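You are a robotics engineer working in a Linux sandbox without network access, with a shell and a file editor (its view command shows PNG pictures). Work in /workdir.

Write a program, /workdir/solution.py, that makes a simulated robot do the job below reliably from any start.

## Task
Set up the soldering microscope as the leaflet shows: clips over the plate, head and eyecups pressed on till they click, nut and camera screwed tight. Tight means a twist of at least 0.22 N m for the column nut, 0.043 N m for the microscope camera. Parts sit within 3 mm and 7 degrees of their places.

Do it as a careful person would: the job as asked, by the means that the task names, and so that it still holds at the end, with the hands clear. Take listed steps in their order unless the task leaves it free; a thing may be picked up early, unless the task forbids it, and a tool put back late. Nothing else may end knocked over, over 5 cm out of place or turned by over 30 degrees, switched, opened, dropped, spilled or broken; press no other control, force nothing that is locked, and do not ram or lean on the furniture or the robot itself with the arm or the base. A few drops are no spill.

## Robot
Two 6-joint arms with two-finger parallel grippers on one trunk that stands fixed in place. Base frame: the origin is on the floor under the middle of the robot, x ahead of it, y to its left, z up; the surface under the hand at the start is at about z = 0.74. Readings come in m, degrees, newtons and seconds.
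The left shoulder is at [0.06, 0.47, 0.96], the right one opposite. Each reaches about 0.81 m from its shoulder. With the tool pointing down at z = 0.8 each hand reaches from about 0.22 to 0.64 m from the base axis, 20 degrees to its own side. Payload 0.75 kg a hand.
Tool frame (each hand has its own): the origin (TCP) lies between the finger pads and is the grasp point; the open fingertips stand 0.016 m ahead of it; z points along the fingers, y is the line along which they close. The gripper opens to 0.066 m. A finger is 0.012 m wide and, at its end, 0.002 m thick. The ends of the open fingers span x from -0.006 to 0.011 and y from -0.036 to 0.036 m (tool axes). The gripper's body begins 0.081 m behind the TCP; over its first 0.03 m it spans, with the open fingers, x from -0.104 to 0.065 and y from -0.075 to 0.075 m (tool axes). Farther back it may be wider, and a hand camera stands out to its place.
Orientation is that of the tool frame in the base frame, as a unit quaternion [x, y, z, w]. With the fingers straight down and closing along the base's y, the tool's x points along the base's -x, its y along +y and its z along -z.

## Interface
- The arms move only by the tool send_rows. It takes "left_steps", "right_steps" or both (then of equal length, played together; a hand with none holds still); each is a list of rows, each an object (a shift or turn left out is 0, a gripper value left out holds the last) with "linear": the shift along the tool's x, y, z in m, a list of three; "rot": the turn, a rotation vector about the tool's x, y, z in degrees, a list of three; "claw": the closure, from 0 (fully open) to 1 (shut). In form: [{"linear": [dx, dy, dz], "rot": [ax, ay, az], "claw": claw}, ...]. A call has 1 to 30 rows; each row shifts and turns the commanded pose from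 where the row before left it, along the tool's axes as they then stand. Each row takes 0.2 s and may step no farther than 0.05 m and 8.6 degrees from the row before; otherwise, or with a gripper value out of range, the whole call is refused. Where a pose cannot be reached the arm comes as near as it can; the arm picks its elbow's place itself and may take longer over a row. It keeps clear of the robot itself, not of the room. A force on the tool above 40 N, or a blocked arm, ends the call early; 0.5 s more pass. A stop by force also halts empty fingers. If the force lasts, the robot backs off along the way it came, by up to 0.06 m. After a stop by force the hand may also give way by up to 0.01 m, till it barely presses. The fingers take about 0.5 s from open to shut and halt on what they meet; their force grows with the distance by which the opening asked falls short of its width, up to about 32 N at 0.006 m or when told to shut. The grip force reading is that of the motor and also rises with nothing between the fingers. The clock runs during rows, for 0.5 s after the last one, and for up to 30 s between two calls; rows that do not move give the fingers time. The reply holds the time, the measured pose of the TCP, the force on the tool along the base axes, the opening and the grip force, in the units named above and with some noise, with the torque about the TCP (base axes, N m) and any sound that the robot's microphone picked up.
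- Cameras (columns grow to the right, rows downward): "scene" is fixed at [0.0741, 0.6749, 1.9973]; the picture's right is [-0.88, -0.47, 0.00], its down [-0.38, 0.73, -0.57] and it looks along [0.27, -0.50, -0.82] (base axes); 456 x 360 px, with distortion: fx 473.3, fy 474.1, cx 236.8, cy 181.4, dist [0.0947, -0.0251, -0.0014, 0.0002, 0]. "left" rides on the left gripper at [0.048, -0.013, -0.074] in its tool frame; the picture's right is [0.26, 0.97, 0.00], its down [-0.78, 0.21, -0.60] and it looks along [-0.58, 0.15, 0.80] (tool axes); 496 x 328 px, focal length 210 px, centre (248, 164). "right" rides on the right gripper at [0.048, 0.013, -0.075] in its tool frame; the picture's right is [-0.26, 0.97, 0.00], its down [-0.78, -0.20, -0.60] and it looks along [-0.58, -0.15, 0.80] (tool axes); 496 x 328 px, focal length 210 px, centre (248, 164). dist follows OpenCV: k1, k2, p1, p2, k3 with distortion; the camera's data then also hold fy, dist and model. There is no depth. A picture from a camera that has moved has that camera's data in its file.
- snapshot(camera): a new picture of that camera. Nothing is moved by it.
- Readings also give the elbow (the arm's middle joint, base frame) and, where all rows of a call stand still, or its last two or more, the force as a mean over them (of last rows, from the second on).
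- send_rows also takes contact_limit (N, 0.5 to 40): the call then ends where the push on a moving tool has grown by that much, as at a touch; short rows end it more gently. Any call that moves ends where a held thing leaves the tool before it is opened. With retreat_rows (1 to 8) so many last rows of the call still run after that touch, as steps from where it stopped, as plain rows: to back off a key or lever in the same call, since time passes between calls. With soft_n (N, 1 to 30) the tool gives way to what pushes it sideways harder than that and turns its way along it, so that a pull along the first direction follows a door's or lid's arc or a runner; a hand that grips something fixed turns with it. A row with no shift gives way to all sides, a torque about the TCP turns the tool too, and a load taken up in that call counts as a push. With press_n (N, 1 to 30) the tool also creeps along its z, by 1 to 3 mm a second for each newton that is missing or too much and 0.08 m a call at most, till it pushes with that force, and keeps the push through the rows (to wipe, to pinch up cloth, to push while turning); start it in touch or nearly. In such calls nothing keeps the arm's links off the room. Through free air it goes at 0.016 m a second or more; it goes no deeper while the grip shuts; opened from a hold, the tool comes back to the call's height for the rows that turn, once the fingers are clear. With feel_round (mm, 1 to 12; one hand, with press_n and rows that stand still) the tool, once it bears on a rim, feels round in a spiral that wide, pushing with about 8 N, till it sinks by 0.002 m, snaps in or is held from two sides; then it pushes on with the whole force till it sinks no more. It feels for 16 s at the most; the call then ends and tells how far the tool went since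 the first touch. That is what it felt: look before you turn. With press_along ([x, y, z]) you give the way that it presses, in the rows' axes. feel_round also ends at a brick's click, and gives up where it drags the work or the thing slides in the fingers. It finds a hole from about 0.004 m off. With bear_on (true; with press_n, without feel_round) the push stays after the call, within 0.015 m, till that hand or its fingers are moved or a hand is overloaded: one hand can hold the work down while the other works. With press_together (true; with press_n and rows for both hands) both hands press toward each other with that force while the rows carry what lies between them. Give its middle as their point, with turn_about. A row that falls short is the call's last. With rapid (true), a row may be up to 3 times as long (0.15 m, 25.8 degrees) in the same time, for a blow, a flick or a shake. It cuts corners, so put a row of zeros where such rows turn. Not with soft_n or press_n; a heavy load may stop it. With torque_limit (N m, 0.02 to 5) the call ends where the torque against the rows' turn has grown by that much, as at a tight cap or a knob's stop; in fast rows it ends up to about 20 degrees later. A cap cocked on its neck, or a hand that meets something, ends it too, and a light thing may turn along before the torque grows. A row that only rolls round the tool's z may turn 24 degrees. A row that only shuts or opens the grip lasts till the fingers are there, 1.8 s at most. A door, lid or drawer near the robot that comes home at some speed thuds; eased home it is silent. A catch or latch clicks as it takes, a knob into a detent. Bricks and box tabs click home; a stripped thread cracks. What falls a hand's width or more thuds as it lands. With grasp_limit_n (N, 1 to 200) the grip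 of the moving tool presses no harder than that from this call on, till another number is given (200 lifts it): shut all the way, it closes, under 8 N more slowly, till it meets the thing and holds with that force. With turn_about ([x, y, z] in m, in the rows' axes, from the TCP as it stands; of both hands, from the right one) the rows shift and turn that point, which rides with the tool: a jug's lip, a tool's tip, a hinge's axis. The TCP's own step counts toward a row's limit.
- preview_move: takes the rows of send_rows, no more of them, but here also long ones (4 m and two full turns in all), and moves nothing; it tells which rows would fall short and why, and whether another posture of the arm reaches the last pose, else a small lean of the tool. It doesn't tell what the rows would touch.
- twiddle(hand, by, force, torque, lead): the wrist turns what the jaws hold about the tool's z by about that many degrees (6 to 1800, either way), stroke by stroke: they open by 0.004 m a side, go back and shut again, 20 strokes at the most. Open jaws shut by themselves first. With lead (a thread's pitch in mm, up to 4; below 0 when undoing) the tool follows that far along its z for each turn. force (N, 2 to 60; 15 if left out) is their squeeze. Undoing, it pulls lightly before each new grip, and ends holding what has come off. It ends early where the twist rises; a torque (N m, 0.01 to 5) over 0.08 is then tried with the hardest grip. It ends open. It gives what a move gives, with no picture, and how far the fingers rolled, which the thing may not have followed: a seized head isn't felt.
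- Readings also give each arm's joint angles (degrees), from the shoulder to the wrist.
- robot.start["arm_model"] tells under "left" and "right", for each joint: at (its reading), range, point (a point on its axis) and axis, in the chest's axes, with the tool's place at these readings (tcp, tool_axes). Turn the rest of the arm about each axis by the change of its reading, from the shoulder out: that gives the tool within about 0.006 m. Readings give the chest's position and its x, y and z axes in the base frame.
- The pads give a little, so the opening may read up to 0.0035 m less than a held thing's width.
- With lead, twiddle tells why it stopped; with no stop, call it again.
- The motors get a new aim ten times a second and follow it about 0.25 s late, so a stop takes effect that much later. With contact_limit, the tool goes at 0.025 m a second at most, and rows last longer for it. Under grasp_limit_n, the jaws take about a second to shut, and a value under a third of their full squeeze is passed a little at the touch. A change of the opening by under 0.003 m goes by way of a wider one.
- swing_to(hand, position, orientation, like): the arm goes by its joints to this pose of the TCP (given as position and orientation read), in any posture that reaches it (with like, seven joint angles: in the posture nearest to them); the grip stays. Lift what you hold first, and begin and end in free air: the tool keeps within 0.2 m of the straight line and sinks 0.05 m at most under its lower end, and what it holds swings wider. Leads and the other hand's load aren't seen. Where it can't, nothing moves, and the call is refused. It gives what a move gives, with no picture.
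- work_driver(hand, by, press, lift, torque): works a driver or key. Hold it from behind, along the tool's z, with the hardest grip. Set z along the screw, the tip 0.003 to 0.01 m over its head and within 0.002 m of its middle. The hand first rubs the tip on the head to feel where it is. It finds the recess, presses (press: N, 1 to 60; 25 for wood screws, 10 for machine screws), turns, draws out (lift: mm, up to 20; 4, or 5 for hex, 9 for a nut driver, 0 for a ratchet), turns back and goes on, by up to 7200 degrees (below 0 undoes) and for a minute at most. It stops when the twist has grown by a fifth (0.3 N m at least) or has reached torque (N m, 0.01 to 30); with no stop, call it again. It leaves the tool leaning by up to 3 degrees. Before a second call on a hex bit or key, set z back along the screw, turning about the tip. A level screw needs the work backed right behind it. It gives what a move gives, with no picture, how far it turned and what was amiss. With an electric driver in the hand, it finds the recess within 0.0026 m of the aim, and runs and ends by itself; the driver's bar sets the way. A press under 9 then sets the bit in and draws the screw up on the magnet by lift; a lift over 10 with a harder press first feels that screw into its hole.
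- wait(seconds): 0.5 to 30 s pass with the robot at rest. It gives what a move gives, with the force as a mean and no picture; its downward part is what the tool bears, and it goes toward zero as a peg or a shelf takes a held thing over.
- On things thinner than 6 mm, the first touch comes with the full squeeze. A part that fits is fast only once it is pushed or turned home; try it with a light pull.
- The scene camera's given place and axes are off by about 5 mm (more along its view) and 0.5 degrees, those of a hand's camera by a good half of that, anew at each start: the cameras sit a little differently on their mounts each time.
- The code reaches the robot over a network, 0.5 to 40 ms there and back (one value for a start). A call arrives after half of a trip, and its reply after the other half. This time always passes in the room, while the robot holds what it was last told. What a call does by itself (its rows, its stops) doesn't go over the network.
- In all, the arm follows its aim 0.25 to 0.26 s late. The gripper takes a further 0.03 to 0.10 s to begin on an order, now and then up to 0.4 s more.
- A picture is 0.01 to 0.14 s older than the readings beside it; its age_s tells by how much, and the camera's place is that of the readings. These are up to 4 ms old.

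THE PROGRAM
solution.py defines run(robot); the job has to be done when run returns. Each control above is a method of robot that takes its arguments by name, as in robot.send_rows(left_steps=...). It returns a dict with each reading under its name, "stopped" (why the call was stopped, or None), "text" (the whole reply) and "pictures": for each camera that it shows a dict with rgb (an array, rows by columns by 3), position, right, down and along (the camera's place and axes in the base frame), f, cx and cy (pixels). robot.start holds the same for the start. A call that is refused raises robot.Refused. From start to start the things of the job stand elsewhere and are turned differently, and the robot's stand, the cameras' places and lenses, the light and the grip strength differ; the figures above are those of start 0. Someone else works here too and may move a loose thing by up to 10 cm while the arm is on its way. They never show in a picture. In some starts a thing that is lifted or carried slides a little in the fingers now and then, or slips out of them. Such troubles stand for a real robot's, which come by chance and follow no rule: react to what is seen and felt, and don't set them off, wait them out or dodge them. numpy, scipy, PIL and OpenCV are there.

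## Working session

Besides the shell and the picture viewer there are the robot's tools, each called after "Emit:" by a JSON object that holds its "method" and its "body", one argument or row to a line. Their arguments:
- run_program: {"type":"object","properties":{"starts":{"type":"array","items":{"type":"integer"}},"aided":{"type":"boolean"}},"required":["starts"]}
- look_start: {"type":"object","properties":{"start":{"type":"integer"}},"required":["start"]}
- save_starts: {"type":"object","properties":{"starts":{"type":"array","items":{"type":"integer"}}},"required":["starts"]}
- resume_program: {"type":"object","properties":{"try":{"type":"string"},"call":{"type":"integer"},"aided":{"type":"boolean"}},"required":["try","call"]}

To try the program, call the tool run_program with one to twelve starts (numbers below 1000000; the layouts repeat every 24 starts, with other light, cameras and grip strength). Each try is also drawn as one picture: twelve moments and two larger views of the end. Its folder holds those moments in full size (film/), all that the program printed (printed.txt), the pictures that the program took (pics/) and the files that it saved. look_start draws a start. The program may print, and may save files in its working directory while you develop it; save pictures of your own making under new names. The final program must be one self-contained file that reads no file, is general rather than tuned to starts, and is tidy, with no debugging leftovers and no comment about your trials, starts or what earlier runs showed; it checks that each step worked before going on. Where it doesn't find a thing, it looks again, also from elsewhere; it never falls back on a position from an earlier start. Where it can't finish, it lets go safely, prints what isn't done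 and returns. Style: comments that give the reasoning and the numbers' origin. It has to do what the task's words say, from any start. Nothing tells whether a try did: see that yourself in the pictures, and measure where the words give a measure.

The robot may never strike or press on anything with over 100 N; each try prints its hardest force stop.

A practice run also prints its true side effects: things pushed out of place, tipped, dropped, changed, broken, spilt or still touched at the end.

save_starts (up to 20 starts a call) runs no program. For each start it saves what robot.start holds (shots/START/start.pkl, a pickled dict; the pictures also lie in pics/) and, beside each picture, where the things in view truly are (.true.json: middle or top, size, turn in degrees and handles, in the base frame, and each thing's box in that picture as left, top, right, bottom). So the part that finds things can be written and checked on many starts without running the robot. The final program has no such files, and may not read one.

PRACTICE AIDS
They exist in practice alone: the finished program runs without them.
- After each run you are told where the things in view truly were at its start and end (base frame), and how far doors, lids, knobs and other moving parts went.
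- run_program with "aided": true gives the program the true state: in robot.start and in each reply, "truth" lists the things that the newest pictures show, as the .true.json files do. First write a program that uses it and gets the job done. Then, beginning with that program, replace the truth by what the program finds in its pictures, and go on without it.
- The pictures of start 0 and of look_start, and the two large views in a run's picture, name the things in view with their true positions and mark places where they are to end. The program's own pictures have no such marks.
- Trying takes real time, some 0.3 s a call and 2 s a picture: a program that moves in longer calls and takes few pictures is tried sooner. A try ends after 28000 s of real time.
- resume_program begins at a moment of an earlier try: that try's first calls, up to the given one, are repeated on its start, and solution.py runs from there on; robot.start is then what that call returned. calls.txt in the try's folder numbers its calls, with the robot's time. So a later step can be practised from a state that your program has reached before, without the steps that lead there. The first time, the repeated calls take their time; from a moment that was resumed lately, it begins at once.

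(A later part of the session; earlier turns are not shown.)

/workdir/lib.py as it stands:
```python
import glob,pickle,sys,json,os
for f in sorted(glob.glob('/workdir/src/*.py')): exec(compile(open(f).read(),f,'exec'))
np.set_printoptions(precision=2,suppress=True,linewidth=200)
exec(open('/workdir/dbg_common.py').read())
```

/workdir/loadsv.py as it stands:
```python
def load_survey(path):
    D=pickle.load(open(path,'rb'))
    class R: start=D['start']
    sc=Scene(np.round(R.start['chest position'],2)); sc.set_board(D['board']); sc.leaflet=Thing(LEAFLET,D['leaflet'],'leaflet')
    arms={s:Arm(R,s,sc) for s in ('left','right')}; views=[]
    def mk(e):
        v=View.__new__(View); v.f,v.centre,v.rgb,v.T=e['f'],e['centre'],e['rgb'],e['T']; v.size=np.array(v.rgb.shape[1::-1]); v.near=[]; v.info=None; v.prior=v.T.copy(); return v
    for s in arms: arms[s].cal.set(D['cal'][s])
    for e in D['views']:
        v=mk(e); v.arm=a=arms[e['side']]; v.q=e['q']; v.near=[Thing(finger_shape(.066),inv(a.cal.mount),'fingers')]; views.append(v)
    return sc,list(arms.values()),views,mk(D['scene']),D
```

```bash
cd /workdir && cat src/g_arm.py
```

```text
# ---------------------------------------------------------------- knowing where a hand truly is

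class Calibration:
    """What lies between the motors' readings and the true poses of tool and camera: the place of
    the arm's foot, an offset in each joint and the camera's seat on the gripper."""

    def __init__(self, chain, mount):
        self.chain, self.given = chain, mount
        self.samples = []
        # The stated errors of joints (some degrees) and mount (some mm); the foot's allowance
        # also takes up the scene camera's error in placing the board.
        self.prior = np.zeros((18, 18))
        self.prior[:6, :6] = information(np.eye(4), 12, 0.8)
        self.prior[6:12, 6:12] = np.eye(6) / (2 * DEG) ** 2
        self.prior[12:, 12:] = information(mount, (3, 3, 6), 0.3)
        self.spread = np.linalg.inv(self.prior)
        self.set(np.zeros(18))

    def set(self, values):
        foot = pose(None, self.chain.shoulder)
        self.values, self.offsets = values, values[6:12]
        self.base, self.mount = twist(foot, values[:6]) @ inv(foot), twist(self.given, values[12:])

    def tool(self, q):
        return self.base @ self.chain.forward(q + self.offsets)

    def slopes(self, q):
        """How the camera's pose changes with each of the 18 values."""
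        T = self.tool(q)
        eye, J = (T @ self.mount)[:3, 3], np.zeros((6, 18))
        J[:, :6] = np.eye(6)
        J[:3, 3:6] = np.cross(eye - self.chain.shoulder, np.eye(3))
        J[:, 6:12] = np.kron(np.eye(2), self.base[:3, :3]) @ self.chain.jacobian(q + self.offsets, apply(inv(self.base), eye))
        J[:, 12:] = np.kron(np.eye(2), T[:3, :3])
        return J

    def doubt(self, q):
        """Covariance of the camera's pose as the readings give it."""
        J = self.slopes(q)
        return J @ self.spread @ J.T + UNMODELLED

    def learn(self, views):
        """Takes in views whose cameras were fitted to the scene. Those that disagree with the rest count little."""
        self.samples = [v for v in self.samples if v not in views] + list(views)
        for _ in range(4):
            held, pull = self.prior.copy(), -self.prior @ self.values
            for view in self.samples:
                J, miss = self.slopes(view.q), difference(view.T, self.tool(view.q) @ self.mount)
                weight = np.linalg.inv(view.covariance + UNMODELLED)
                if len(self.samples) > 3:
                    weight /= 1 + miss @ weight @ miss / 20
                held, pull = held + J.T @ weight @ J, pull + J.T @ weight @ miss
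            self.spread = np.linalg.inv(held)
            self.set(self.values + self.spread @ pull)


UNMODELLED = np.diag([0.4 * MM] * 3 + [0.1 * DEG] * 3) ** 2      # the scatter that the 18 values leave


# ---------------------------------------------------------------- moving a soft arm

STIFFNESS = np.array([43, 265, 227, 10, 37, 10.0])      # N m per radian of each joint's servo


class Slack:
    """A joint comes to rest short of its command: by its sag under the arm's weight and a load, and by friction
    against the way it last went. A Kalman filter for each joint follows sag, friction and a rest,
    beginning with the values that slow sweeps of the joints give."""

    SCATTER = np.array([0.1, 0.13, 0.18, 0.14, 0.19, 0.18]) * DEG       # what no model foretells of one move

    def __init__(self):
        self.state = np.array([[0, 0.157, 0.157, 0, 0, 0], [0.17, 0.78, 0.3, 0.2, 0.2, 0.18], [0] * 6]).T * DEG
        self.spread = np.array([np.diag([0.01, 0.04 + 0.1 * half / DEG, 0.05]) ** 2 * DEG ** 2 for half in self.state[:, 1]])

    def terms(self, weight, load, way):
        loaded = np.where(np.arange(6) == 1, 0.55 + 0.07 * np.abs(weight + load), 1)       # the shoulder rubs more under load
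        return np.stack([weight, -way * loaded, np.ones_like(way)], -1)

    def lag(self, weight, load, way):
        return (self.terms(weight, load, way) * self.state).sum(-1) + load / STIFFNESS

    def forget(self, amount):
        """In another posture, or with another load, the rest is another."""
        self.spread += np.diag([0, 0.015, 0.06]) ** 2 * DEG ** 2 * amount

    def reset(self):
        self.state[:, 2] = self.spread[:, 2] = self.spread[:, :, 2] = 0
        self.spread[:, 2, 2] = (0.06 * DEG) ** 2

    def learn(self, weight, load, way, lag):
        h = self.terms(weight, load, way)
        surprise = np.clip(lag - self.lag(weight, load, way), -0.7 * DEG, 0.7 * DEG) * np.abs(way)
        # A surprise far beyond the scatter means that the command has shifted, as it may with a fixed thing in the fingers.
        self.spread[:, 2, 2] += np.maximum(surprise ** 2 - (2 * self.SCATTER) ** 2, 0) / 2
        pull = np.einsum("jab,jb->ja", self.spread, h)
        gain = pull / ((pull * h).sum(1) + self.SCATTER ** 2)[:, None] * np.abs(way)[:, None]
        self.state += gain * surprise[:, None]
        self.spread -= gain[:, :, None] * pull[:, None, :]


class Arm:
    WIDEST = 66 * MM

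    def __init__(self, robot, side, scene):
        self.robot, self.side, self.scene = robot, side, scene
        self.chain = Chain(robot.start["arm_model"][side], scene.trunk.T[:3, 3])
        self.held = self.hold = self.grasp = None       # a part, its pose in the tool's axes and how it was meant to be held
        self.source, self.retried = None, 0     # where that part lay, and how often placing it went wrong
        self.bound_for_seat = False             # or for a rest
        self.engaged = None                     # the part that the fingers are round
        self.snaps = 0                          # how many catches were heard to take
        self.strength = 7.8                     # N m that the shoulder lifts surely; friction stalls it from 8 on
        self.read(robot.start)
        self.cal = Calibration(self.chain, inv(self.chain.forward(self.q)) @ View(robot.start["pictures"][side]).T)
        self.slack = Slack()
        self.command = self.resting()           # the joint angles last asked for
        self.local = np.eye(4)                  # what the latest picture adds to the calibration
        outward = np.sign(self.chain.shoulder[1])
        self.parking = np.array([25 * outward, -25, 100, 0, 90, 0]) * DEG

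    # -------- readings

    def read(self, reply):
        self.reply = reply
        self.snaps += any(sound in reply.get("heard", "") for sound in ("snap", "click"))
        T = pose(Rotation.from_quat(reply[self.side + "_orientation"]).as_matrix(), reply[self.side + "_position"])
        coarse = np.array(reply[self.side + "_joint angles"])[Chain.MOVING] * DEG * self.chain.signs
        # The pose is read more finely than the joints, and agrees with them except near a singular posture.
        fine = self.chain.solve(T, coarse)
        self.q = fine if fine is not None and np.abs(fine - coarse).max() < 1.5 * DEG else coarse
        self.opening = reply[self.side + "_gripper_width"]
        if self.held is not None:
            self.held.T = self.tool() @ self.hold

    def tool(self, q=None):
        return self.local @ self.cal.tool(self.q if q is None else q)

    def angles(self, T):
        """Joint readings at which the tool is truly at these poses, the wrist bent the usual way."""
        return self.chain.solve_all(inv(self.local @ self.cal.base) @ T)[..., 0, :] - self.cal.offsets

    def room(self, q):
        """Degrees left to a joint's stop or to a straight wrist, at which its rolls would race."""
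        return np.minimum(self.chain.room(q), np.nan_to_num(np.degrees(q[..., 4]) - 8, nan=-99))

    def look(self):
        view = View(self.robot.snapshot(camera=self.side)["pictures"][self.side])
        view.arm, view.q = self, self.q.copy()
        view.near = [Thing(finger_shape(self.opening), inv(self.cal.mount), "fingers")]
        self.expect(view)
        return view

    def expect(self, view):
        """Puts a view's camera where the readings have it."""
        view.T = self.cal.tool(view.q) @ self.cal.mount
        view.prior, view.info = view.T.copy(), np.linalg.inv(self.cal.doubt(view.q))

    # -------- commands

    def call(self, method, **arguments):
        try:
            reply = method(**arguments)
        except self.robot.Refused as refusal:
            raise NoWay(f"the {self.side} arm refused a move: {refusal}")
        self.read(reply)
        if reply["stopped"]:
            self.command = self.q               # a stop sets the command to the measured pose
            self.slack.reset()
            raise Trouble(f"the {self.side} arm was stopped: {reply['stopped']}")
        if any("out of reach" in key for key in reply):
            self.slack.reset()
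            self.command = self.resting()
            raise Trouble(f"the {self.side} arm fell short")

    def torque(self, q, force, point):
        """What a force at a point of the held part puts on each joint."""
        point = (self.chain.forward(q) @ self.hold @ np.r_[point, 1])[..., :3]
        return force @ self.chain.jacobian(q, point)[..., :3, :]

    def weights(self, q):
        """The joints' torques from the arm's own weight and from that of the held part."""
        load = 0 * q if self.held is None else self.torque(q, -9.81 * self.held.mass * EZ, self.held.shape.middle)
        return self.chain.weight(q), load

    def spare(self, q, part):
        """N m that the shoulder has left for rising with a part in the hand. Its sag shows the arm to weigh 0.73 of the typical."""
        reach = np.linalg.norm((self.chain.forward(q)[..., :3, 3] - self.chain.shoulder)[..., :2], axis=-1)
        return self.strength - 0.73 * self.chain.weight(q)[..., 1] - (0 if part is None else 9.81 * part.mass * reach)

    def resting(self):
        """The command under which the arm stays as it is and presses on nothing."""
        return self.q - self.slack.lag(*self.weights(self.q), np.zeros(6))

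    def anchor(self):
        """Rows are steps from the last command; this makes that command known. For free air only."""
        self.slack.reset()
        command = self.resting()
        T = self.chain.forward(command)
        self.call(self.robot.swing_to, hand=self.side, position=T[:3, 3].tolist(),
                  orientation=Rotation.from_matrix(T[:3, :3]).as_quat().tolist(), like=list(self.reply[self.side + "_joint angles"]))
        self.command = command

    def rows_to(self, commands):
        """The rows that take the command through these joint angles."""
        last, rows = self.command, []
        for command in commands:
            whole = difference(self.chain.forward(command), self.chain.forward(last))
            pieces = int(max(np.linalg.norm(whole[:3]) / 0.046, np.linalg.norm(whole[3:]) / (8.2 * DEG))) + 1
            along = self.chain.forward(np.linspace(last, command, pieces + 1))
            steps = [inv(a) @ b for a, b in zip(along, along[1:])]
            rows += [{"linear": D[:3, 3].tolist(), "rot": (rotvec(D[:3, :3]) / DEG).tolist()} for D in steps]
            last = command
        self.command = last
        return rows

    def send(self, rows, **limits):
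        for first in range(0, len(rows), 30):
            self.call(self.robot.send_rows, **{self.side + "_steps": rows[first:first + 30]}, **limits)

    def play(self, path, push=np.zeros((1, 6)), free=True):
        """Leads the joints along a path of readings, one a row. `push` is a torque (N m, per row and
        joint) that they are to exert on top. A joint with less far to go than its scatter is left in
        the middle of its friction, where it stays put."""
        path = np.atleast_2d(path)
        ways, way, reached = [], np.clip(push[-1] / 0.2, -1, 1), self.q
        for q in path:
            going = np.abs(q - reached) > 0.6 * Slack.SCATTER
            way, reached = np.where(going, np.sign(q - reached), way), np.where(going, q, reached)
            ways.append(way)
        weight, load = self.weights(path)
        self.send(self.rows_to(path - self.slack.lag(weight, load - push, np.array(ways))))
        if free:
            self.slack.learn(*self.weights(self.q), way, self.q - self.command)

    def straight(self, T, step):
        """The joints' path for a straight move of the tool, `step` m a row."""
        here = self.tool()
        whole = difference(T, here)
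        count = int(max(np.linalg.norm(whole[:3]), 0.2 * np.linalg.norm(whole[3:])) / step) + 1
        path = self.angles(np.array([twist(here, whole * k / count) for k in range(1, count + 1)]))
        if self.chain.room(path).min() < min(self.chain.room(self.q) - 0.5, 1) \
                or np.abs(np.diff(np.vstack([self.q, path]), axis=0)).max() > 40 * DEG:
            raise NoWay(f"the {self.side} arm does not reach that far")
        return path

    def line(self, T, step=15 * MM, free=True):
        self.play(self.straight(T, step), free=free)

    def edge(self, by, locked=()):
        """Shifts the hand without some joints, and without those that would pass a stop; it tilts a little for that."""
        path, free = [self.q], ~np.isin(np.arange(6), locked)
        while len(path) <= 6:
            J = self.chain.jacobian(path[-1]) * np.outer([1, 1, 1, 0.04, 0.04, 0.04], free)
            q = path[-1] + np.clip(np.linalg.lstsq(J, np.r_[by / 6, 0, 0, 0], rcond=1e-6)[0], -5 * DEG, 5 * DEG) * free
            blocked = self.chain.rooms(q) < np.minimum(self.chain.rooms(path[-1]), 2)
            free &= ~blocked
            path += [] if blocked.any() else [q]
        self.play(path, free=False)

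    def retreat(self, T, step, free=True):
        """Draws the hand back to a pose, straight if it can."""
        try:
            self.line(T, step, free)
        except NoWay:
            self.edge(T[:3, 3] - self.tool()[:3, 3])

    def hoist(self, rise):
        """Lifts the held part. Where that is too much for the shoulder, elbow and wrist do it."""
        if self.spare(self.q, self.held) > 0:
            self.retreat(moved(self.tool(), rise * EZ), 8 * MM)
        else:
            self.edge(rise * EZ, locked=[1])

    def reach(self, T, step):
        """A straight move that is corrected once if need be. Returns the distance that is left."""
        for _ in range(2):
            self.line(T, step)
            miss = np.linalg.norm(self.tool()[:3, 3] - T[:3, 3])
            if miss < 1.6 * MM:
                break
        return miss

    def grip(self, opening, newtons=200):
        """Sets the fingers; the joints are eased first, or the jolt would set them sliding."""
        claw = float(np.clip(1 - opening / self.WIDEST, 0, 1))
        self.send(self.rows_to([self.resting()]) + [{"claw": claw}], grasp_limit_n=newtons)

    # -------- keeping clear

    def gaps(self, q, opening, cargo=None, skip=(), tips=0.0):
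        """For postures (n, 6): how near the hand, the forearm and points that ride with the tool come to anything.
        The fingertips, whose place is known best, may be granted more, most of all at the ground, which they may touch."""
        T, joints, _ = self.chain.frames(q + self.cal.offsets)
        balls = hand_balls(round(opening, 3))
        if cargo is not None:
            balls = np.vstack([balls, np.c_[cargo, np.zeros(len(cargo))]])
        links = np.concatenate([np.linspace(joints[:, 2], joints[:, 4], 8, axis=1),
                                np.linspace(joints[:, 1], joints[:, 2], 6, axis=1)[:, 3:5]], 1)
        points = np.concatenate([carry(T, balls[:, :3]), links], 1)
        granted, radii = np.r_[tips * (balls[:, 2] > 0), np.zeros(links.shape[1])], np.r_[balls[:, 3], [32 * MM] * links.shape[1]]
        return self.scene.clearance(apply(self.local @ self.cal.base, points), radii, skip, granted)

    def route(self, goal, margin=16 * MM):
        """A path of readings to the goal: the shortest way over raised postures that keeps clear.
        The margin covers the lag at full speed; a narrow way is gone slowly and does with less."""
        cargo = None if self.held is None else apply(self.hold, self.held.skin)

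        def gaps(q):
            return self.gaps(q, self.opening, cargo, [self.held])

        def extent(a, b):
            return np.abs(b - a) @ [0.5, 0.45, 0.35, 0.12, 0.2, 0.08]       # how far the hand's parts go, at most

        nodes = [self.q, goal]
        for q in (self.q, goal):
            T = self.tool(q)
            inward = unit((self.chain.shoulder - T[:3, 3]) * [1, 1, 0])
            nodes += [self.angles(moved(T, up * EZ + back * inward))
                      for up, back in ((.04, 0), (.1, 0), (.2, 0), (.05, .05), (.12, .1), (.25, .15))]
            nodes += [np.r_[q[0], self.parking[1:3], q[3:]], np.r_[q[0], self.parking[1:]]]
        if self.spare(self.q, self.held) < 0.2:             # folding the hand inward relieves the shoulder
            waist, shoulder, elbow, roll, pitch, spin = self.q
            for raised, folded in grid([6, 14, 30], [25, 50, 75, 100]) * DEG:
                wrist = [roll * 0.5 ** (folded / (25 * DEG)), min(pitch + folded, 120 * DEG), spin]
                nodes += [np.r_[waist, shoulder - back, max(elbow - raised, 23 * DEG) + back, wrist] for back in (0, 25 * DEG)]
        nodes = np.array(nodes[:2] + [q for q in nodes[2:] if self.room(q) > 3])
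        own = gaps(nodes)
        length = np.array([[extent(a, b) + 0.03 for b in nodes] for a in nodes])
        legs = {}
        while True:
            total, before = dijkstra(length, indices=0, return_predecessors=True)
            if not np.isfinite(total[1]) and margin > 7 * MM:
                return self.route(goal, 0.63 * margin)
            if not np.isfinite(total[1]):
                raise NoWay(f"the {self.side} arm finds no free way")
            stops = [1]
            while stops[0] != 0:
                stops.insert(0, before[stops[0]])
            for a, b in zip(stops, stops[1:]):
                if (a, b) not in legs:
                    u = np.linspace(0, 1, int(length[a, b] / 0.015) + 2)
                    q = nodes[a] + u[:, None] * (nodes[b] - nodes[a])
                    need = np.full(len(u), margin)
                    for end, far in ((a, u), (b, 1 - u)):
                        if end < 2:             # next to a tight start or goal less has to do
                            need = np.minimum(need, own[end] - 2 * MM + 6 * margin * far * length[a, b])
                    legs[a, b] = q, gaps(q)
                    stalls = q[-1, 1] < q[0, 1] and self.spare(q, self.held).min() < 0
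                    if stalls or (legs[a, b][1] < need).any():
                        length[a, b] = np.inf
                        break
            else:
                return np.vstack([self.paced(*legs[leg]) for leg in zip(stops, stops[1:])])

    def paced(self, q, gaps):
        """Rows along a leg: full speed in the open, slower near things, at both ends and for a laden shoulder that rises."""
        T = self.chain.forward(q)
        steps = np.array([difference(b, a) for a, b in zip(T, T[1:])])
        cost = np.maximum(np.linalg.norm(steps[:, :3], axis=1) / 0.04, np.linalg.norm(steps[:, 3:], axis=1) / (7.5 * DEG))
        cost = np.maximum(cost, np.abs(np.diff(q, axis=0)).max(1) / (12 * DEG))
        cost = np.maximum(cost, -np.diff(q[:, 1]) / DEG / (1 + 2.2 * np.maximum(self.spare(q[1:], self.held), 0)))
        cost = np.r_[0, np.cumsum(cost * np.clip(28 * MM / np.maximum(gaps[1:], MM), 1, 2.5) + 1e-9)]
        count = int(cost[-1]) + 2
        sizes = np.minimum(1, 0.5 + np.minimum(np.arange(count), np.arange(count)[::-1]))
        marks = np.cumsum(sizes) / sizes.sum() * cost[-1]
        return np.stack([np.interp(marks, cost, column) for column in q.T], 1)

    def travel(self, goal, anchored=True):
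        """Goes through free air to a posture, or to the posture for a pose."""
        self.local = np.eye(4)
        goal = self.angles(goal) if goal.ndim == 2 else goal
        if self.room(goal) < 0:
            raise NoWay(f"the {self.side} arm does not reach that far")
        path = self.route(goal)
        if anchored:
            self.anchor()
        self.slack.forget(1)
        try:
            self.play(path, free=False)
        except Trouble:
            self.strength -= 0.2 * (self.spare(self.q, self.held) < 1)          # it may have stalled
            raise
        if np.abs(self.q - goal).max() > 4 * DEG:
            raise Trouble(f"the {self.side} arm fell short")

    @property
    def parked(self):
        return np.abs(self.q - self.parking).max() < 4 * DEG

    def park(self):
        if not self.parked:
            self.travel(self.parking)
```

```bash
cd /workdir && cat src/i_find.py src/f_scene.py && cat dbg.py x3.py dbg_common.py
```

```text
# ---------------------------------------------------------------- finding the parts

PALETTE = np.array([WHITE, BLACK, RED, YELLOW, GREEN, BLUE, NAVY, STEEL], float)


def tint(rgb):
    """A colour as its hue (three shares of its brightness) and the logarithm of that brightness."""
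    lifted = np.asarray(rgb, np.float32)[..., :3] + 14          # keeps the hue of dark pixels calm
    level = lifted.mean(-1, keepdims=True)
    return np.concatenate([lifted / level, np.log(level)], -1)


def likeness(seen, wanted, darker, lighter, hue):
    """0 to 1: whether a tint can be the wanted one, in shade or in full light."""
    hue = hue + 0.22 * np.linalg.norm(wanted[..., :3] - 1, axis=-1)
    level = seen[..., 3] - wanted[..., 3]
    off = np.maximum(np.maximum(-level - darker, level - lighter), 0) / 0.13
    return np.exp(-0.5 * (((seen[..., :3] - wanted[..., :3]) ** 2).sum(-1) / hue ** 2 + off ** 2))


def palette_table():
    """How well each colour, in steps of 4, matches each of the palette; sides get as little as a fifth of the light."""
    seen = tint(np.indices((64,) * 3).reshape(3, -1).T * 4 + 2)
    dimmest = [0.6, 0.1, 0.25, 0.35, 0.2, 0.35, 0.2, 0.3]
    return np.stack([np.max([likeness(seen, tint(colour * light), 0.15, 0.15, 0.07) for light in np.geomspace(low, 1.25, 6)], 0)
                     for colour, low in zip(PALETTE, dimmest)], -1)


MATCHES = palette_table()


def evidence(view, scene):
    """For each pixel: how much it speaks for (up to 1) or against (to -1) an unknown thing of each
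    colour of the palette, and the depth of the known thing behind it (0 where it tells nothing)."""
    width, height = view.size
    uv = grid(np.arange(0, height, 2), np.arange(0, width, 2))[:, ::-1] + 0.5
    placed = view.placed(scene.things)
    depth, colour, which = cast(view, placed, uv)
    plain = np.isin(which, [k for k, (thing, _) in enumerate(placed) if thing in (scene.table, scene.board, scene.stand)])
    gain = np.median(lookup(view.rgb, uv)[plain] / colour[plain, :3], 0) if plain.sum() > 300 else np.ones(3)
    rgb = np.clip(view.rgb / gain, 0, 255).astype(np.uint8)

    def full(values):
        return cv2.resize(values.astype(np.float32).reshape((height + 1) // 2, (width + 1) // 2, -1), (width, height),
                          interpolation=cv2.INTER_NEAREST)

    seen, expected = tint(rgb), tint(full(colour[:, :3]))
    match = MATCHES[(rgb >> 2) @ np.array([4096, 64, 1])]
    usual = likeness(seen, expected, 0.55, 0.2, 0.045)[..., None]
    votes = match * (1 - usual) - usual * (1 - match)
    # Steel, and white in the shade, are as grey as the board; they show by streaks where the board is smooth.
    level = cv2.cvtColor(rgb, cv2.COLOR_RGB2GRAY)
    streaks = cv2.absdiff(level, cv2.medianBlur(level, 11)) / (level + np.float32(14))
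    smooth = usual[..., 0] * np.exp(-0.5 * (cv2.GaussianBlur(streaks, (0, 0), 0.8) / 0.06) ** 2)
    mirrored = np.maximum(match[..., -1], 0.85 * (1 - match[..., 1:5].max(-1)))         # steel also mirrors the blue table
    votes[..., -1] = mirrored * (1 - smooth) - smooth
    votes[..., 0] = match[..., 0] * (1 - smooth) - smooth * (1 - 0.6 * match[..., 0])
    # Along the known things' own edges a pixel's doubt in their places would pass for something new.
    busy = cv2.morphologyEx(expected, cv2.MORPH_GRADIENT, np.ones((5, 5))).max(-1) > 0.1
    return votes, np.where(busy, 0, full(np.where(plain, depth, 0)))


class Volume:
    """For each 4 mm cell over the bench and each colour: whether the pictures agree that it is there."""

    STEP = 4 * MM

    def __init__(self, scene, views):
        self.scene, self.corner = scene, scene.board.T @ shift(WORK_X[0], WORK_Y[0], -6 * MM)
        self.size = (np.array([np.ptp(WORK_X), np.ptp(WORK_Y), 0.1]) / self.STEP).astype(int)
        cells = np.indices(self.size, np.float32).reshape(3, -1) * np.float32(self.STEP)
        votes, weights = np.zeros((cells.shape[1], len(PALETTE)), np.float32), np.zeros(cells.shape[1], np.float32)
        for view in views:
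            said, depth = evidence(view, scene)
            M = (inv(view.T) @ self.corner).astype(np.float32)
            x, y, z = M[:3, :3] @ cells + M[:3, 3:]
            scale = np.float32(view.f) / np.maximum(z, 0.02)
            u, v = x * scale + np.float32(view.centre[0] + 0.5), y * scale + np.float32(view.centre[1] + 0.5)
            cell = np.flatnonzero((z > 0.04) & (z < 0.6) & (u >= 0) & (u < view.size[0]) & (v >= 0) & (v < view.size[1]))
            pixel = v[cell].astype(int) * view.size[0] + u[cell].astype(int)
            open_to = z[cell] < depth.ravel()[pixel]
            cell, pixel = cell[open_to], pixel[open_to]
            weight = np.minimum(0.28 / z[cell], 1.3) ** 2
            votes[cell] += said.reshape(-1, len(PALETTE))[pixel] * weight[:, None]
            weights[cell] += weight
        votes /= weights[:, None] + 0.8
        behind, aside, _ = apply(inv(scene.leaflet.T) @ self.corner, cells.T).T
        votes[(behind > -8 * MM) & (np.abs(aside) < 0.225)] = -0.3              # the leaflet and its prop
        self.votes = np.ascontiguousarray(votes.T).reshape(-1, *self.size)
        # Steel shows thinner than it is, while ghosts are thick; so it counts by how it stands out from what is round it.
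        self.votes[-1] -= 0.5 * cv2.GaussianBlur(self.votes[-1], (0, 0), 2.5) * (weights / (weights + 0.8)).reshape(self.size)

    def scores(self, T, points, colours):
        """The mean vote for coloured points at each of many poses."""
        where = carry(inv(self.corner) @ T, points) / self.STEP
        total = sum(map_coordinates(self.votes[k], np.moveaxis(where[:, colours == k], -1, 0), order=1).sum(1)
                    for k in set(colours))
        return total / len(points)

    def clear(self, thing):
        """Takes away the votes that a newly found thing accounts for."""
        middle = apply(inv(self.corner), thing.middle) / self.STEP
        reach = thing.shape.radius / self.STEP + 2
        cells = grid(*[np.arange(max(0, int(m - reach)), min(n, int(m + reach) + 1)) for m, n in zip(middle, self.size)])
        inside = cells[thing.shape.distance(apply(inv(thing.T) @ self.corner, cells * self.STEP)) < 4 * MM].astype(int)
        self.votes[(slice(None), *inside.T)] = -0.3

    def peaks(self, colours, count, height=0.1):
        """The places where the votes for some colours are thickest, 30 mm apart at least."""
        strength = np.maximum(self.votes[colours, :, :, :int(height / self.STEP)].max(0) - 0.1, 0) ** 2
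        plan, found = cv2.GaussianBlur(strength.sum(2), (0, 0), 1.5), []
        least = max(0.04 * plan.max(), 0.004)
        while len(found) < count and plan.max() > least:
            i, j = np.unravel_index(plan.argmax(), plan.shape)
            found.append(np.array([i, j, strength[max(i - 2, 0):i + 3, max(j - 2, 0):j + 3].sum((0, 1)).argmax()]))
            cv2.circle(plan, (int(j), int(i)), int(30 * MM / self.STEP), 0, -1)
        return apply(self.corner, np.reshape(found, (-1, 3)) * self.STEP)

    def guesses(self, shape, key, rng):
        """The likeliest distinct poses of a shape, whose colour `key` stands out most, best first."""
        points, colours = speckles(shape, 160)
        key = (PALETTE == key).all(1).argmax()
        n, seeds = 9000 if np.abs(shape.middle[:2]).max() > MM else 3000, []
        for peak in self.peaks([key], 12, 2 * shape.radius + 8 * MM):
            # Random poses that put a point of that colour there: upright, lying, upside down or leaning.
            lean = rng.choice([0, 90, 180], n, p=[0.35, 0.55, 0.1]) + rng.normal(size=n) * rng.choice([2, 22], n, p=[0.65, 0.35])
            spin = np.where(rng.random(n) < 0.7, rng.choice([90, 270], n), rng.uniform(0, 360, n))     # mostly on a flank
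            R = Rotation.from_euler("ZYZ", np.c_[rng.uniform(0, 360, n), lean, spin], degrees=True).as_matrix()
            place = peak + rng.normal(size=(n, 3)) * 3 * MM - np.einsum("nij,nj->ni", R, rng.choice(points[colours == key], n))
            place[:, 2] = self.scene.ground(place + R @ shape.middle) - (R[:, 2] @ points.T).min(1)
            T = poses(R, place)
            seeds += list(T[distinct(T, self.scores(T, points[::3], colours[::3]), shape, 3)])
        if not seeds:
            return []
        T = np.array(seeds)
        best = self.scores(T, points, colours)
        for size in np.geomspace(1, 0.15, 8):
            step = rng.normal(size=(len(T) * 30, 6)) * size * np.repeat([3 * MM, 9 * DEG], 3)
            nudge = poses(Rotation.from_rotvec(step[:, 3:]).as_matrix(), step[:, :3])
            tried = T.repeat(30, 0) @ pose(None, shape.middle) @ nudge @ pose(None, -shape.middle)
            scores = self.scores(tried, points, colours).reshape(len(T), 30)
            better = scores.max(1) > best
            T[better] = tried[scores.argmax(1) + 30 * np.arange(len(T))][better]
            best = np.maximum(best, scores.max(1))
        return [T[k] for k in distinct(T, best, shape, 10) if best[k] > 0.5 * best.max()]


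def speckles(shape, count):
    """Points on a shape with the numbers of their colours in the palette."""
    points, faces = shape.surface(count)
    return points, np.linalg.norm(tint(shape.colours[faces])[:, None] - tint(PALETTE), axis=2).argmin(1)


def distinct(T, scores, shape, count):
    """The best of many poses that differ in place, in their axis or in the lie of what sticks out."""
    tips = carry(T, np.array([[0, 0, 0], [0, 0, 2 * shape.middle[2]], shape.middle * [3, 3, 1]]))
    scores, chosen = scores.copy(), []
    while len(chosen) < count and scores.max() > -np.inf:
        chosen.append(scores.argmax())
        apart = np.linalg.norm(tips - tips[chosen[-1]], axis=2).max(1)
        scores[(apart < 0.5 * shape.radius) & (T[:, :3, 2] @ T[chosen[-1], :3, 2] > 0.7)] = -np.inf
    return chosen


def best_views(views, thing, count):
    """The views that show a thing largest, clear of the fingers."""
    points, worth = apply(thing.T, thing.shape.surface(12)[0]), []
    for view in views:
        local = apply(inv(view.T), points)
        uv = view.pixels(local)
        free = view.inside(uv) & (local[:, 2] > 0.03)
        if free.any():
            free &= cast(view, [(t, t.T) for t in view.near], uv.clip(0, view.size))[2] < 0
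        worth.append(free.mean() / np.linalg.norm(local, axis=1).mean())
    return [views[k] for k in np.argsort(worth)[::-1][:count] if worth[k] > 0.6]


def pointer_votes(part, views, scene):
    """For each turn of a part, in steps of 2 degrees: how much the pictures' edges speak for or against its leaf
    or key being there. Where that would be hidden they say nothing; one clear picture gives about 0.4."""
    body, pointer = POINTERS[part.shape]
    others, votes = [t for t in scene.things if t is not part] + [Thing(body, part.T)], np.zeros((18, 10))
    for view in views:
        for sector in range(len(votes)):
            tried = Thing(pointer, part.T @ turn(EZ, 20 * sector + 9))
            outline, seen = Outline(view, others + [tried], [tried], spacing=1.5), inv(view.T) @ tried.T
            if len(outline.uv):
                scores = edge_scores(view, outline, seen @ turns(EZ, range(-9, 10, 2)) @ inv(seen), 1.0)
                votes[sector] += (scores - 0.3) * min(len(outline.uv) / 30, 1)
    return votes.ravel()


def levelled(part, scene):
    """The nearest pose in which a part stands or lies flat on the ground."""
    axis, middle = part.T[:3, 2], part.middle
    T = pose(align(axis, axis * ([0, 0, 1] if abs(axis[2]) > 0.7 else [1, 1, 0])) @ part.T[:3, :3])
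    if part.shape is CLIP and abs(axis[2]) <= 0.7:      # it rolls until its leaf, 4 degrees below level, meets the ground
        T = T @ turn(EZ, -np.sign(T[2, 1]) * (4 + np.degrees(np.arcsin(T[2, 0]))))
    T = moved(T, middle - apply(T, part.shape.middle))
    skin = apply(T, part.shape.vertices)
    return moved(T, (scene.ground(skin) - skin[:, 2]).max() * EZ)


def recognise(part, guesses, volume, views, scene):
    """Puts a part at the best of some guessed poses and their twins, and returns how convincing that is:
    the share of its edges that the pictures show, half its colours' votes, less for not resting on anything."""
    others, points = [t for t in scene.things if t is not part], speckles(part.shape, 700)

    def judged(T, shift_mm=6, turn_deg=15):
        part.T = T
        doubt = information(np.eye(4), shift_mm, turn_deg, part.middle - T[:3, 3])
        share, count = fit(best_views(views, part, 5), others + [part], {part: doubt}, (), (6, 3, 2))[part]
        skin = apply(part.T, part.shape.vertices)
        afloat = abs((skin[:, 2] - scene.ground(skin)).min())
        colour = volume.scores(part.T[None], *points)[0]
        doubt = np.clip(20 * afloat - 0.05, 0, 0.15) + 0.1 * (part.key is STEEL)            # any streak passes for steel
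        return share * count / (count + 25) + 0.5 * colour - doubt, part.T

    results = [(0.0, part.T)]
    for T in guesses:
        results.append(judged(T))
        if results[-1][0] > 0.9:
            break
    score, T = max(results, key=lambda result: result[0])
    if score > 0.35 and len(part.twins):
        twins = T @ part.twins
        results += [judged(twins[k]) for k in np.argsort(-volume.scores(twins, *points))[:5]]
    score, part.T = max(results, key=lambda result: result[0])
    if score > 0.35 and part.shape is ZOOM:
        score, part.T = judged(part.T @ turn(EZ, 2 * pointer_votes(part, best_views(views, part, 8), scene).argmax()))
    if score > 0.35:                            # most parts lie flat, which pictures from afar show poorly
        free, flat = part.T, judged(levelled(part, scene), (4, 4, 0.3), (0.5, 0.5, 10))
        score, part.T = max([(score, free), flat], key=lambda result: result[0] + 0.06 * (result is flat))
    if part.flip is not None and part.T[2, 2] < 0:
        part.T = part.T @ part.flip
    if part.shape is NUT and part.T[2, 2] < -0.7:       # its narrow base shows from near by only
        part.T = part.T @ about(8.35, EX, 180)
    return score


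def identify(wanted, views, scene, rng, bar):
    """Looks for parts in some views; those that convince are put into the scene. Plain colours go first, then
    big parts before small ones, which would fit inside them. Big parts leave ghosts in the votes round them, which
    would drown the small clips; so those, and what was missed, get fresh votes."""
    earlier = [part for part in wanted if part in scene.parts]
    scene.parts = [part for part in scene.parts if part not in wanted]
    wanted = sorted(wanted, key=lambda part: (part not in earlier, part.key in (BLACK, STEEL), -part.shape.areas.sum()))
    for batch in ([part for part in wanted if part.shape is not CLIP], wanted):
        batch = [part for part in batch if part not in scene.parts]
        volume = Volume(scene, views) if batch else None
        for part in batch:
            score = recognise(part, [part.T], volume, views, scene) if part in earlier else 0
            if score < bar:
                score = recognise(part, volume.guesses(part.shape, part.key, rng), volume, views, scene)
            part.score = score
            if score > bar and all(other.shape.distance(apply(inv(other.T), part.middle[None]))[0] > 0 for other in scene.parts):
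                scene.parts.append(part)
                volume.clear(part)


def find_parts(wanted, views, scene, rng, rounds):
    """Finds parts in the views at hand, then checks them, and seeks the rest, in closer ones."""
    for turn_number in range(rounds):
        identify(wanted, views, scene, rng, max(0.7 - 0.04 * turn_number, 0.55))
        missing = [part for part in wanted if part not in scene.parts]
        if turn_number > 0:
            wanted = missing
        if not wanted or turn_number == rounds - 1:
            break
        spots = [part.middle for part in wanted if part not in missing]
        if missing:
            spots += list(Volume(scene, views).peaks(np.arange(len(PALETTE)), 2 + 2 * len(missing)))
        if spots:
            count = int(np.clip(len(spots) * 0.8, 2, 14))
            views = views + tour(scene, plan_survey(scene.arms, scene, np.array(spots), views, count, (0.17, 0.27), rng))
    return not missing


# ---------------------------------------------------------------- what stands where

TABLE_Z, BOARD_THICKNESS = 0.74, 8 * MM


class Trouble(Exception):
    """A step went wrong; the text says how."""


class NoWay(Trouble):
    """An arm cannot get somewhere; nothing has moved."""


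class Scene:
    """Everything known on the table, and how near the arms come to it."""

    def __init__(self, chest):
        self.trunk = Thing(TRUNK, pose(None, chest), "trunk")
        self.table, self.board, self.holders, self.stand = self.fixed = [
            Thing(shape, np.eye(4), name)
            for shape, name in ((TABLE, "table"), (BOARD, "board"), (HOLDERS, "holders"), (STAND, "stand"))]
        self.marks = self.fixed[1:]
        self.leaflet = Thing(LEAFLET, np.eye(4), "leaflet")
        self.parts, self.arms = [], []

    def set_board(self, T):
        for thing in self.fixed:
            thing.T = T.copy()

    @property
    def things(self):
        return self.fixed + [self.trunk, self.leaflet] + self.parts

    def use(self, arm):
        """One arm works at a time; the other waits beyond its reach."""
        for other in self.arms:
            if other is not arm:
                other.park()
        return arm

    def ground(self, points):
        """The height of the table, the board or the stand's foot under each point."""
        x, y, _ = np.abs(apply(inv(self.board.T), points)).T
        return TABLE_Z + np.select([(x < 0.11) & (y < 0.08), (x < 0.145) & (y < 0.38)], [28 * MM, BOARD_THICKNESS], 0)

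    def clearance(self, points, radii, skip=(), leeway=0.0, horizon=30 * MM):
        """For sets of balls (sets, balls, 3): each set's least distance from all things but those skipped; none counts
        as more than `horizon`. A ball is granted its `leeway`, and three times as much over the ground, but none at the board's edge."""
        flat = points.reshape(-1, 3)
        radii, leeway = (np.broadcast_to(values, points.shape[:2]).ravel() for values in (radii, leeway))
        gap, lowest, raised = np.full(len(flat), horizon), flat[:, 2] - radii - horizon, flat + np.outer(3 * leeway, EZ)
        if self.table not in skip:              # other furniture adjoins the table at the same height
            gap = np.minimum(gap, raised[:, 2] - radii - TABLE_Z)
        for thing in self.things[1:]:
            if thing in skip:
                continue
            low, high = thing.bounds()
            near = np.flatnonzero(lowest < high[2])
            reach = radii[near] + horizon
            for axis in (1, 0):
                within = (flat[near, axis] > low[axis] - reach) & (flat[near, axis] < high[axis] + reach)
                near, reach = near[within], reach[within]
            if len(near):
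                balls, granted = (raised[near], 0) if thing is self.board else (flat[near], leeway[near])
                distance = thing.shape.distance(apply(inv(thing.T), balls)) - radii[near] + granted
                # The robot keeps its hands 12 mm from its own trunk.
                gap[near] = np.minimum(gap[near], distance - 12 * MM * (thing is self.trunk))
        return gap.reshape(points.shape[:2]).min(1, initial=horizon)

# ================= practice harness =================
import pickle,sys,os,traceback
np.set_printoptions(precision=1,suppress=True,linewidth=200)
CAP=4500
class Tap:
    def __init__(s,robot,n=0): s.r=robot; s.n=n; s.start=robot.start; s.Refused=robot.Refused; s.truth={}
    def __getattr__(s,k):
        f=getattr(s.r,k)
        def g(**a):
            if time.time()-DBG['t0']>CAP: raise RuntimeError('time cap')
            s.n+=1; o=f(**a); s.last=o
            if o.get('truth'): s.truth=o['truth']
            extra={k:v for k,v in o.items() if not k.startswith(('left_','right_','chest')) and k not in('t','text','pictures','truth','stopped','taken') and 'allow' not in k}
            extra={k:v for k,v in extra.items() if not k.startswith('stop')}
            if extra or o.get('stopped'): log('REPLY',k,o.get('stopped'),extra)
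            return o
        return g
DBG=dict(t0=time.time(),ims=[],log=None)
def log(*a):
    r=DBG['robot']; print(f'[{r.n}]',*a,file=DBG['log'],flush=True)
def say(*a):
    log(*a); print(f"[{DBG['robot'].n}]",*a)
def state(job):
    sc=job.scene; K=job.kit
    return dict(n=job.robot.n,start=DBG['start'],board=sc.board.T,stand=sc.stand.T,leaflet=None if sc.leaflet is None else sc.leaflet.T,
      parts=[dict(T=p.T,mounted=p.mounted,done=p.done,inscene=p in sc.parts) for p in K],
      arms=[dict(values=a.cal.values,spread=a.cal.spread,samples=[(v.q,v.T,v.covariance) for v in a.cal.samples],slack=(a.slack.state,a.slack.spread),command=a.command,
        held=None if a.held is None else K.index(a.held),hold=a.hold,grasp=a.grasp and a.grasp.__dict__,local=a.local,strength=a.strength) for a in sc.arms])
def checkpoint(job,name):
    pickle.dump(state(job),open(f'ck_{job.robot.n}.pkl','wb')); log('CHECKPOINT',name,f"real {time.time()-DBG['t0']:.0f}s cpu {time.process_time():.0f}s")
def restore(robot,S):
    now=robot.start; robot.start=S['start']; job=Job(robot); sc=job.scene; sc.set_board(S['board']); sc.leaflet=None if S['leaflet'] is None else Thing(LEAFLET,S['leaflet'],'leaflet')
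    sc.stand.T=S.get('stand',S['board'])
    for p,e in zip(job.kit,S['parts']):
        p.T=e['T']
        p.done=e.get('done',e['mounted'] and not(p.tight and p.offset()[1]>2*MM))
        if e['mounted']: p.settle(p.offset()[1] if p.tight and p.offset()[1]>2*MM else 0)
        if e['inscene']: sc.parts.append(p)
    class V: pass
    for a,e in zip(sc.arms,S['arms']):
        a.cal.set(e['values']); a.cal.spread=e['spread']
        for q,T,c in e['samples']: v=V(); v.q,v.T,v.covariance=q,T,c; a.cal.samples.append(v)
        a.slack.state,a.slack.spread=e['slack']; a.command,a.hold,a.local=[e[k] for k in('command','hold','local')]
        a.held=None if e['held'] is None else job.kit[e['held']]
        if now is not None: a.read(now)
    return job
def start_no(): return int(os.path.basename(os.getcwd()).split('start')[1].split('_')[0])
def vs_truth(p):
    job=DBG['job']; T=[x for x in (job.robot.truth or []) if x['name']==p.name]
    if not T: return ''
    c=apply(inv(job.scene.board.T),p.middle)+stand_of(start_no())+[0,.001,0]; e=min(T,key=lambda x:np.linalg.norm(x['centre']-c))
    return f"truth-me {(e['centre']-c)/MM} tilt {e['tilt']}/{angle_between(p.T[:3,2],EZ):.0f}"
def flush_images():
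    if DBG['ims']: cv2.imwrite(f"im_{DBG['robot'].n}.jpg",cv2.resize(tile(DBG['ims'],3),None,fx=.7,fy=.7,interpolation=cv2.INTER_AREA)); DBG['ims']=[]
_observe=observe
def observe(arm,loose,earlier=(),slid=1.0,reaches=(5,3,2)):
    b={t:t.T.copy() for t in loose}; h=None if arm.held is None else arm.hold.copy()
    v,f=_observe(arm,loose,earlier,slid,reaches); q=arm.cal.tool(arm.q)
    s=f'look local {mmdeg(difference(arm.local@q,q))} stand {mmdeg(difference(arm.scene.stand.T,arm.scene.board.T))[[0,1,5]]} {f[arm.scene.stand][0]:.2f}'
    for t in loose: s+=f' | {t.name} {f[t][0]:.2f}/{f[t][1]} d{mmdeg(difference(t.T,b[t]))} {vs_truth(t)}'
    if h is not None: P=pose(None,arm.grasp.pinch); s+=f' | held {f[arm.held][0]:.2f}/{f[arm.held][1]} d{mmdeg(difference(arm.hold@P,h@P))} {vs_truth(arm.held)}'
    log(s); sc=arm.scene; K=DBG['job'].kit
    pickle.dump(dict(n=DBG['robot'].n,rgb=v.rgb,f=v.f,centre=v.centre,T=v.T,info=v.info,prior=v.prior,mount=arm.cal.mount,opening=arm.opening,board=sc.board.T,stand=sc.stand.T,parts=[(p.T,p in sc.parts,p.mounted) for p in K],
        held=None if arm.held is None else K.index(arm.held),hold=arm.hold,loose=[K.index(t) for t in loose if t in K],truth=DBG['robot'].truth),open('obs.pkl','ab'))
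    im=draw(v,[t for t in sc.things if t is not arm.held],list(loose)+v.near[1:]+sc.marks,2)[:520,130:860].copy(); cv2.putText(im,str(DBG['robot'].n),(5,25),0,.8,(0,255,255),2); DBG['ims'].append(im)
    if len(DBG['ims'])>=9: flush_images()
    return v,f
_line=Arm.line
def line(self,T,step=15*MM,free=True):
    a=self.tool(); _line(self,T,step,free); log(f'  line {np.linalg.norm(T[:3,3]-a[:3,3])/MM:.0f} miss',mmdeg(difference(self.tool(),T)),'F',np.array(self.reply[self.side+'_wrist_force']))
Arm.line=line
_learn=Slack.learn
def learn(self,w,load,way,lag):
    arm=[a for a in DBG['job'].scene.arms if a.slack is self][0]
    if arm.held is not None:
        r=(lag-self.lag(w,load,way)+self.state[:,2])*np.abs(way); g=load/arm.held.mass/STIFFNESS*np.abs(way); W=g/self.SCATTER**2
        if W@g>0: log(f'   mass {arm.held.name} {arm.held.mass+W@r/(W@g):.2f} +- {(W@g)**-.5:.2f}')
    _learn(self,w,load,way,lag)
Slack.learn=learn
_grip=Arm.grip
def grip(self,opening,**k):
    a=self.tool(); _grip(self,opening,**k); log(f'  grip {opening/MM:.1f} -> {self.opening/MM:.1f}',self.reply[self.side+'_finger_force'],mmdeg(difference(self.tool(),a)))
Arm.grip=grip
def _wrapP(name):
    f=getattr(Placing,name)
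    def g(self,*a,**k):
        h=self.height; r=f(self,*a,**k)
        log(f' {name}{tuple(round(x,4) for x in a)} h {h/MM:.1f} -> {self.height/MM:.1f} off',mmdeg(difference(self.part.T,self.goal))[[0,1,3,4,5]],'F',np.array(self.arm.reply[self.arm.side+'_wrist_force'])); return r
    setattr(Placing,name,g)
for _n in('touch','enter','lower','stir','click','press'): _wrapP(_n)
_play=Arm.play
def play(self,path,push=np.zeros((1,6)),free=True):
    a=self.tool(); _play(self,path,push,free)
    if sys._getframe(1).f_code.co_name in('press','edge'): log('   ',sys._getframe(1).f_code.co_name,'step',mmdeg(difference(self.tool(),a)),'F',np.array(self.reply[self.side+'_wrist_force']))
Arm.play=play
_repoint=repoint
def repoint(part,votes,lead):
    T=part.T; _repoint(part,votes,lead); log(f' POINT {part.name} best {wrap(2*votes.argmax(),360):.0f} {votes.max():.2f} at0 {votes[0]:.2f} turned by {heading((inv(T)@part.T)[:,0]):.0f} now {part.offset()[3]:.1f}',[x['yaw'] for x in DBG['robot'].truth or [] if x['name']==part.name])
_settle=Part.settle
def settle(self,height=0.):
    o=self.offset()
    if not self.mounted and 'job' in DBG: log('settle',self.name,np.array([o[0]/MM,o[1]/MM,o[2],o[3]]))
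    _settle(self,height)
Part.settle=settle
_next=next_move
def next_move(scene,part,rng,shunned):
    t=time.time(); m=_next(scene,part,rng,shunned); log('PLAN',m.part.name,m.arm.side,f'cost {m.cost:.1f} lean {m.grasp.lean} rank {m.grasp.rank} final {m.final} {time.time()-t:.0f}s'); return m
_drive=Screwing.drive
def drive(self,d,push):
    r=_drive(self,d,push); DBG.setdefault('dr',[]).append(f"{d}:{100*r:.0f}({self.arm.opening/MM:.1f})"); return r
Screwing.drive=drive
def _wrapS(name):
    f=getattr(Screwing,name)
    def g(self):
        a=self.angle; DBG['dr']=[]
        try: f(self)
        finally:
            T=[x['yaw'] for x in DBG['robot'].truth or [] if x['name'] in(self.part.name,self.part.parent.name)]
            log(f'STROKE {self.arm.side} lean {self.grasp.lean} {a:.0f}->{self.angle:.0f} h {self.part.offset()[1]/MM:.1f} proofs {self.proofs}',*DBG['dr'],T)
    setattr(Screwing,name,g)
_wrapS('wrench'); _wrapS('clutch')
_print=print
def print(*a,**k):
    if 'file' not in k and DBG['log'] and not str(a[0]).startswith('['): log('PRINT',*a); a=(f"[{DBG['robot'].n}]",)+a
    _print(*a,**k)
def begin(robot,resume=None):
    DBG['log']=open('log.txt','w'); S=None if resume is None else pickle.load(open(resume,'rb'))
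    DBG['robot']=r=Tap(robot,S['n'] if S else 0); DBG['start']=S['start'] if S else robot.start
    DBG['job']=job=restore(r,S) if S else Job(r); return job
def report(job):
    for p in job.kit:
        if p.mounted: log('  ',p.name,'off seat',mmdeg(difference(p.T,p.seat))[:3],f'tilt {angle_between(p.T[:3,2],p.seat[:3,2]):.1f}')
def run(robot):
    job=begin(robot,RESUME)
    try:
        if not RESUME:
            job.survey(); say('survey',[round(float(getattr(p,'score',0)),2) for p in job.kit],len(job.scene.parts)); checkpoint(job,'survey')
        for k in STEPS:
            p=job.kit[k]
            try: job.complete(p)
            except Trouble as e:
                say('GIVEN UP',p.name,e)
                if k not in(1,2,12,13): break
                job.leave()
            flush_images(); checkpoint(job,p.name)
        job.leave()
    except Exception: say(traceback.format_exc()[-400:])
    flush_images(); report(job); say('END',[p.name for p in job.kit if not p.done],f"real {time.time()-DBG['t0']:.0f}s cpu {time.process_time():.0f}s")
def draw(v,things,wanted,s=2):
    im=cv2.resize((255*(v.rgb[...,::-1]/255.)**.75).astype('u1'),None,fx=s,fy=s,interpolation=cv2.INTER_CUBIC)
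    o=Outline(v,things,list(wanted),spacing=2); off,cr=o.search(v,2); ok=((cr>.2)&(np.abs(off)<.9)).any(1)
    for p,su,k in zip(o.uv,o.sure,ok): cv2.circle(im,tuple(((p+.5)*s*16-8).astype(int)),14,((0,255,0) if su else (255,255,0)) if k else ((0,0,255) if su else (255,0,255)),-1,cv2.LINE_AA,4)
    return im
def tile(P,n):
    h=max(p.shape[0] for p in P); w=max(p.shape[1] for p in P)
    P=[np.pad(p,((0,h-p.shape[0]),(0,w-p.shape[1]),(0,0))) for p in P]
    P=P+[P[0]*0+255]*(-len(P)%n); return np.vstack([np.hstack(P[i:i+n]) for i in range(0,len(P),n)])
def mmdeg(d): return np.r_[d[:3]/MM,d[3:]/DEG]
STANDS={0:(.442,-.099),1:(.342,.05),22:(.342,.05),7:(.442,.05),11:(.442,.05),8:(.342,.15),13:(.342,.15),9:(.392,.05),18:(.392,.05),10:(.392,-.2),16:(.392,-.2),20:(.392,-.2),15:(.392,.1),23:(.392,.1),19:(.392,-.1)}
def stand_of(s): return np.r_[STANDS.get(s%24,(.392,0)),.748]
class Fake:
    def __init__(s,n): s.start=pickle.load(open(f'/workdir/shots/{n}/start.pkl','rb'))
```

```bash
cd /workdir && cat t17.py && (time timeout 500 python t17.py 15 21) 2>&1 | tail -60
```

```text
exec(open('lib.py').read()); exec(open('loadsv.py').read())
def dry(sc,parts,rng):
    for p in parts:
        t=time.time(); out=[]
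        for k in range(6):
            try: m=next_move(sc,p,rng,[])
            except Trouble as e: out.append('NONE'); break
            out.append(f"{m.arm.side[0]} {m.cost:.1f} lean {m.grasp.lean}"); m.part.T=m.target.T@m.given; out[-1]+='' if m.part is p else ' '+m.part.name
            if m.final: break
        p.T=p.seat
        if len(out)>1 or out[0]=='NONE': print(f'   {p.name[-7:]} {time.time()-t:.0f}s',' > '.join(out),end=';')
if __name__=='__main__':
  for s in map(int,sys.argv[1:]):
    sc,arms,views,sv,D=load_survey(f'sv/{s}.pkl'); sc.arms=arms; rng=np.random.default_rng(0)
    parts=kit(sc.stand)
    for p,(n,T) in zip(parts,pickle.load(open(f'sv/{s}_parts.pkl','rb'))): p.T=T
    sc.parts=list(parts); print('\nstart',s); dry(sc,parts,rng)

start 15
   ge clip 7s l 4.4 lean -105 > l 6.7 lean 50;   ge clip 0s NONE;   om body 11s r 2.6 lean 30 microscope head > r 11.0 lean 135 > l 5.7 lean -75;
start 21
   ge clip 10s l 7.7 lean 60 > r 0.1 lean 0;   om body 9s r 4.4 lean -40 > r 0.6 lean 10;   yepiece 6s r 4.8 lean 135 > r 3.3 lean 50;
real	1m4.402s
user	0m58.911s
sys	0m0.584s
```

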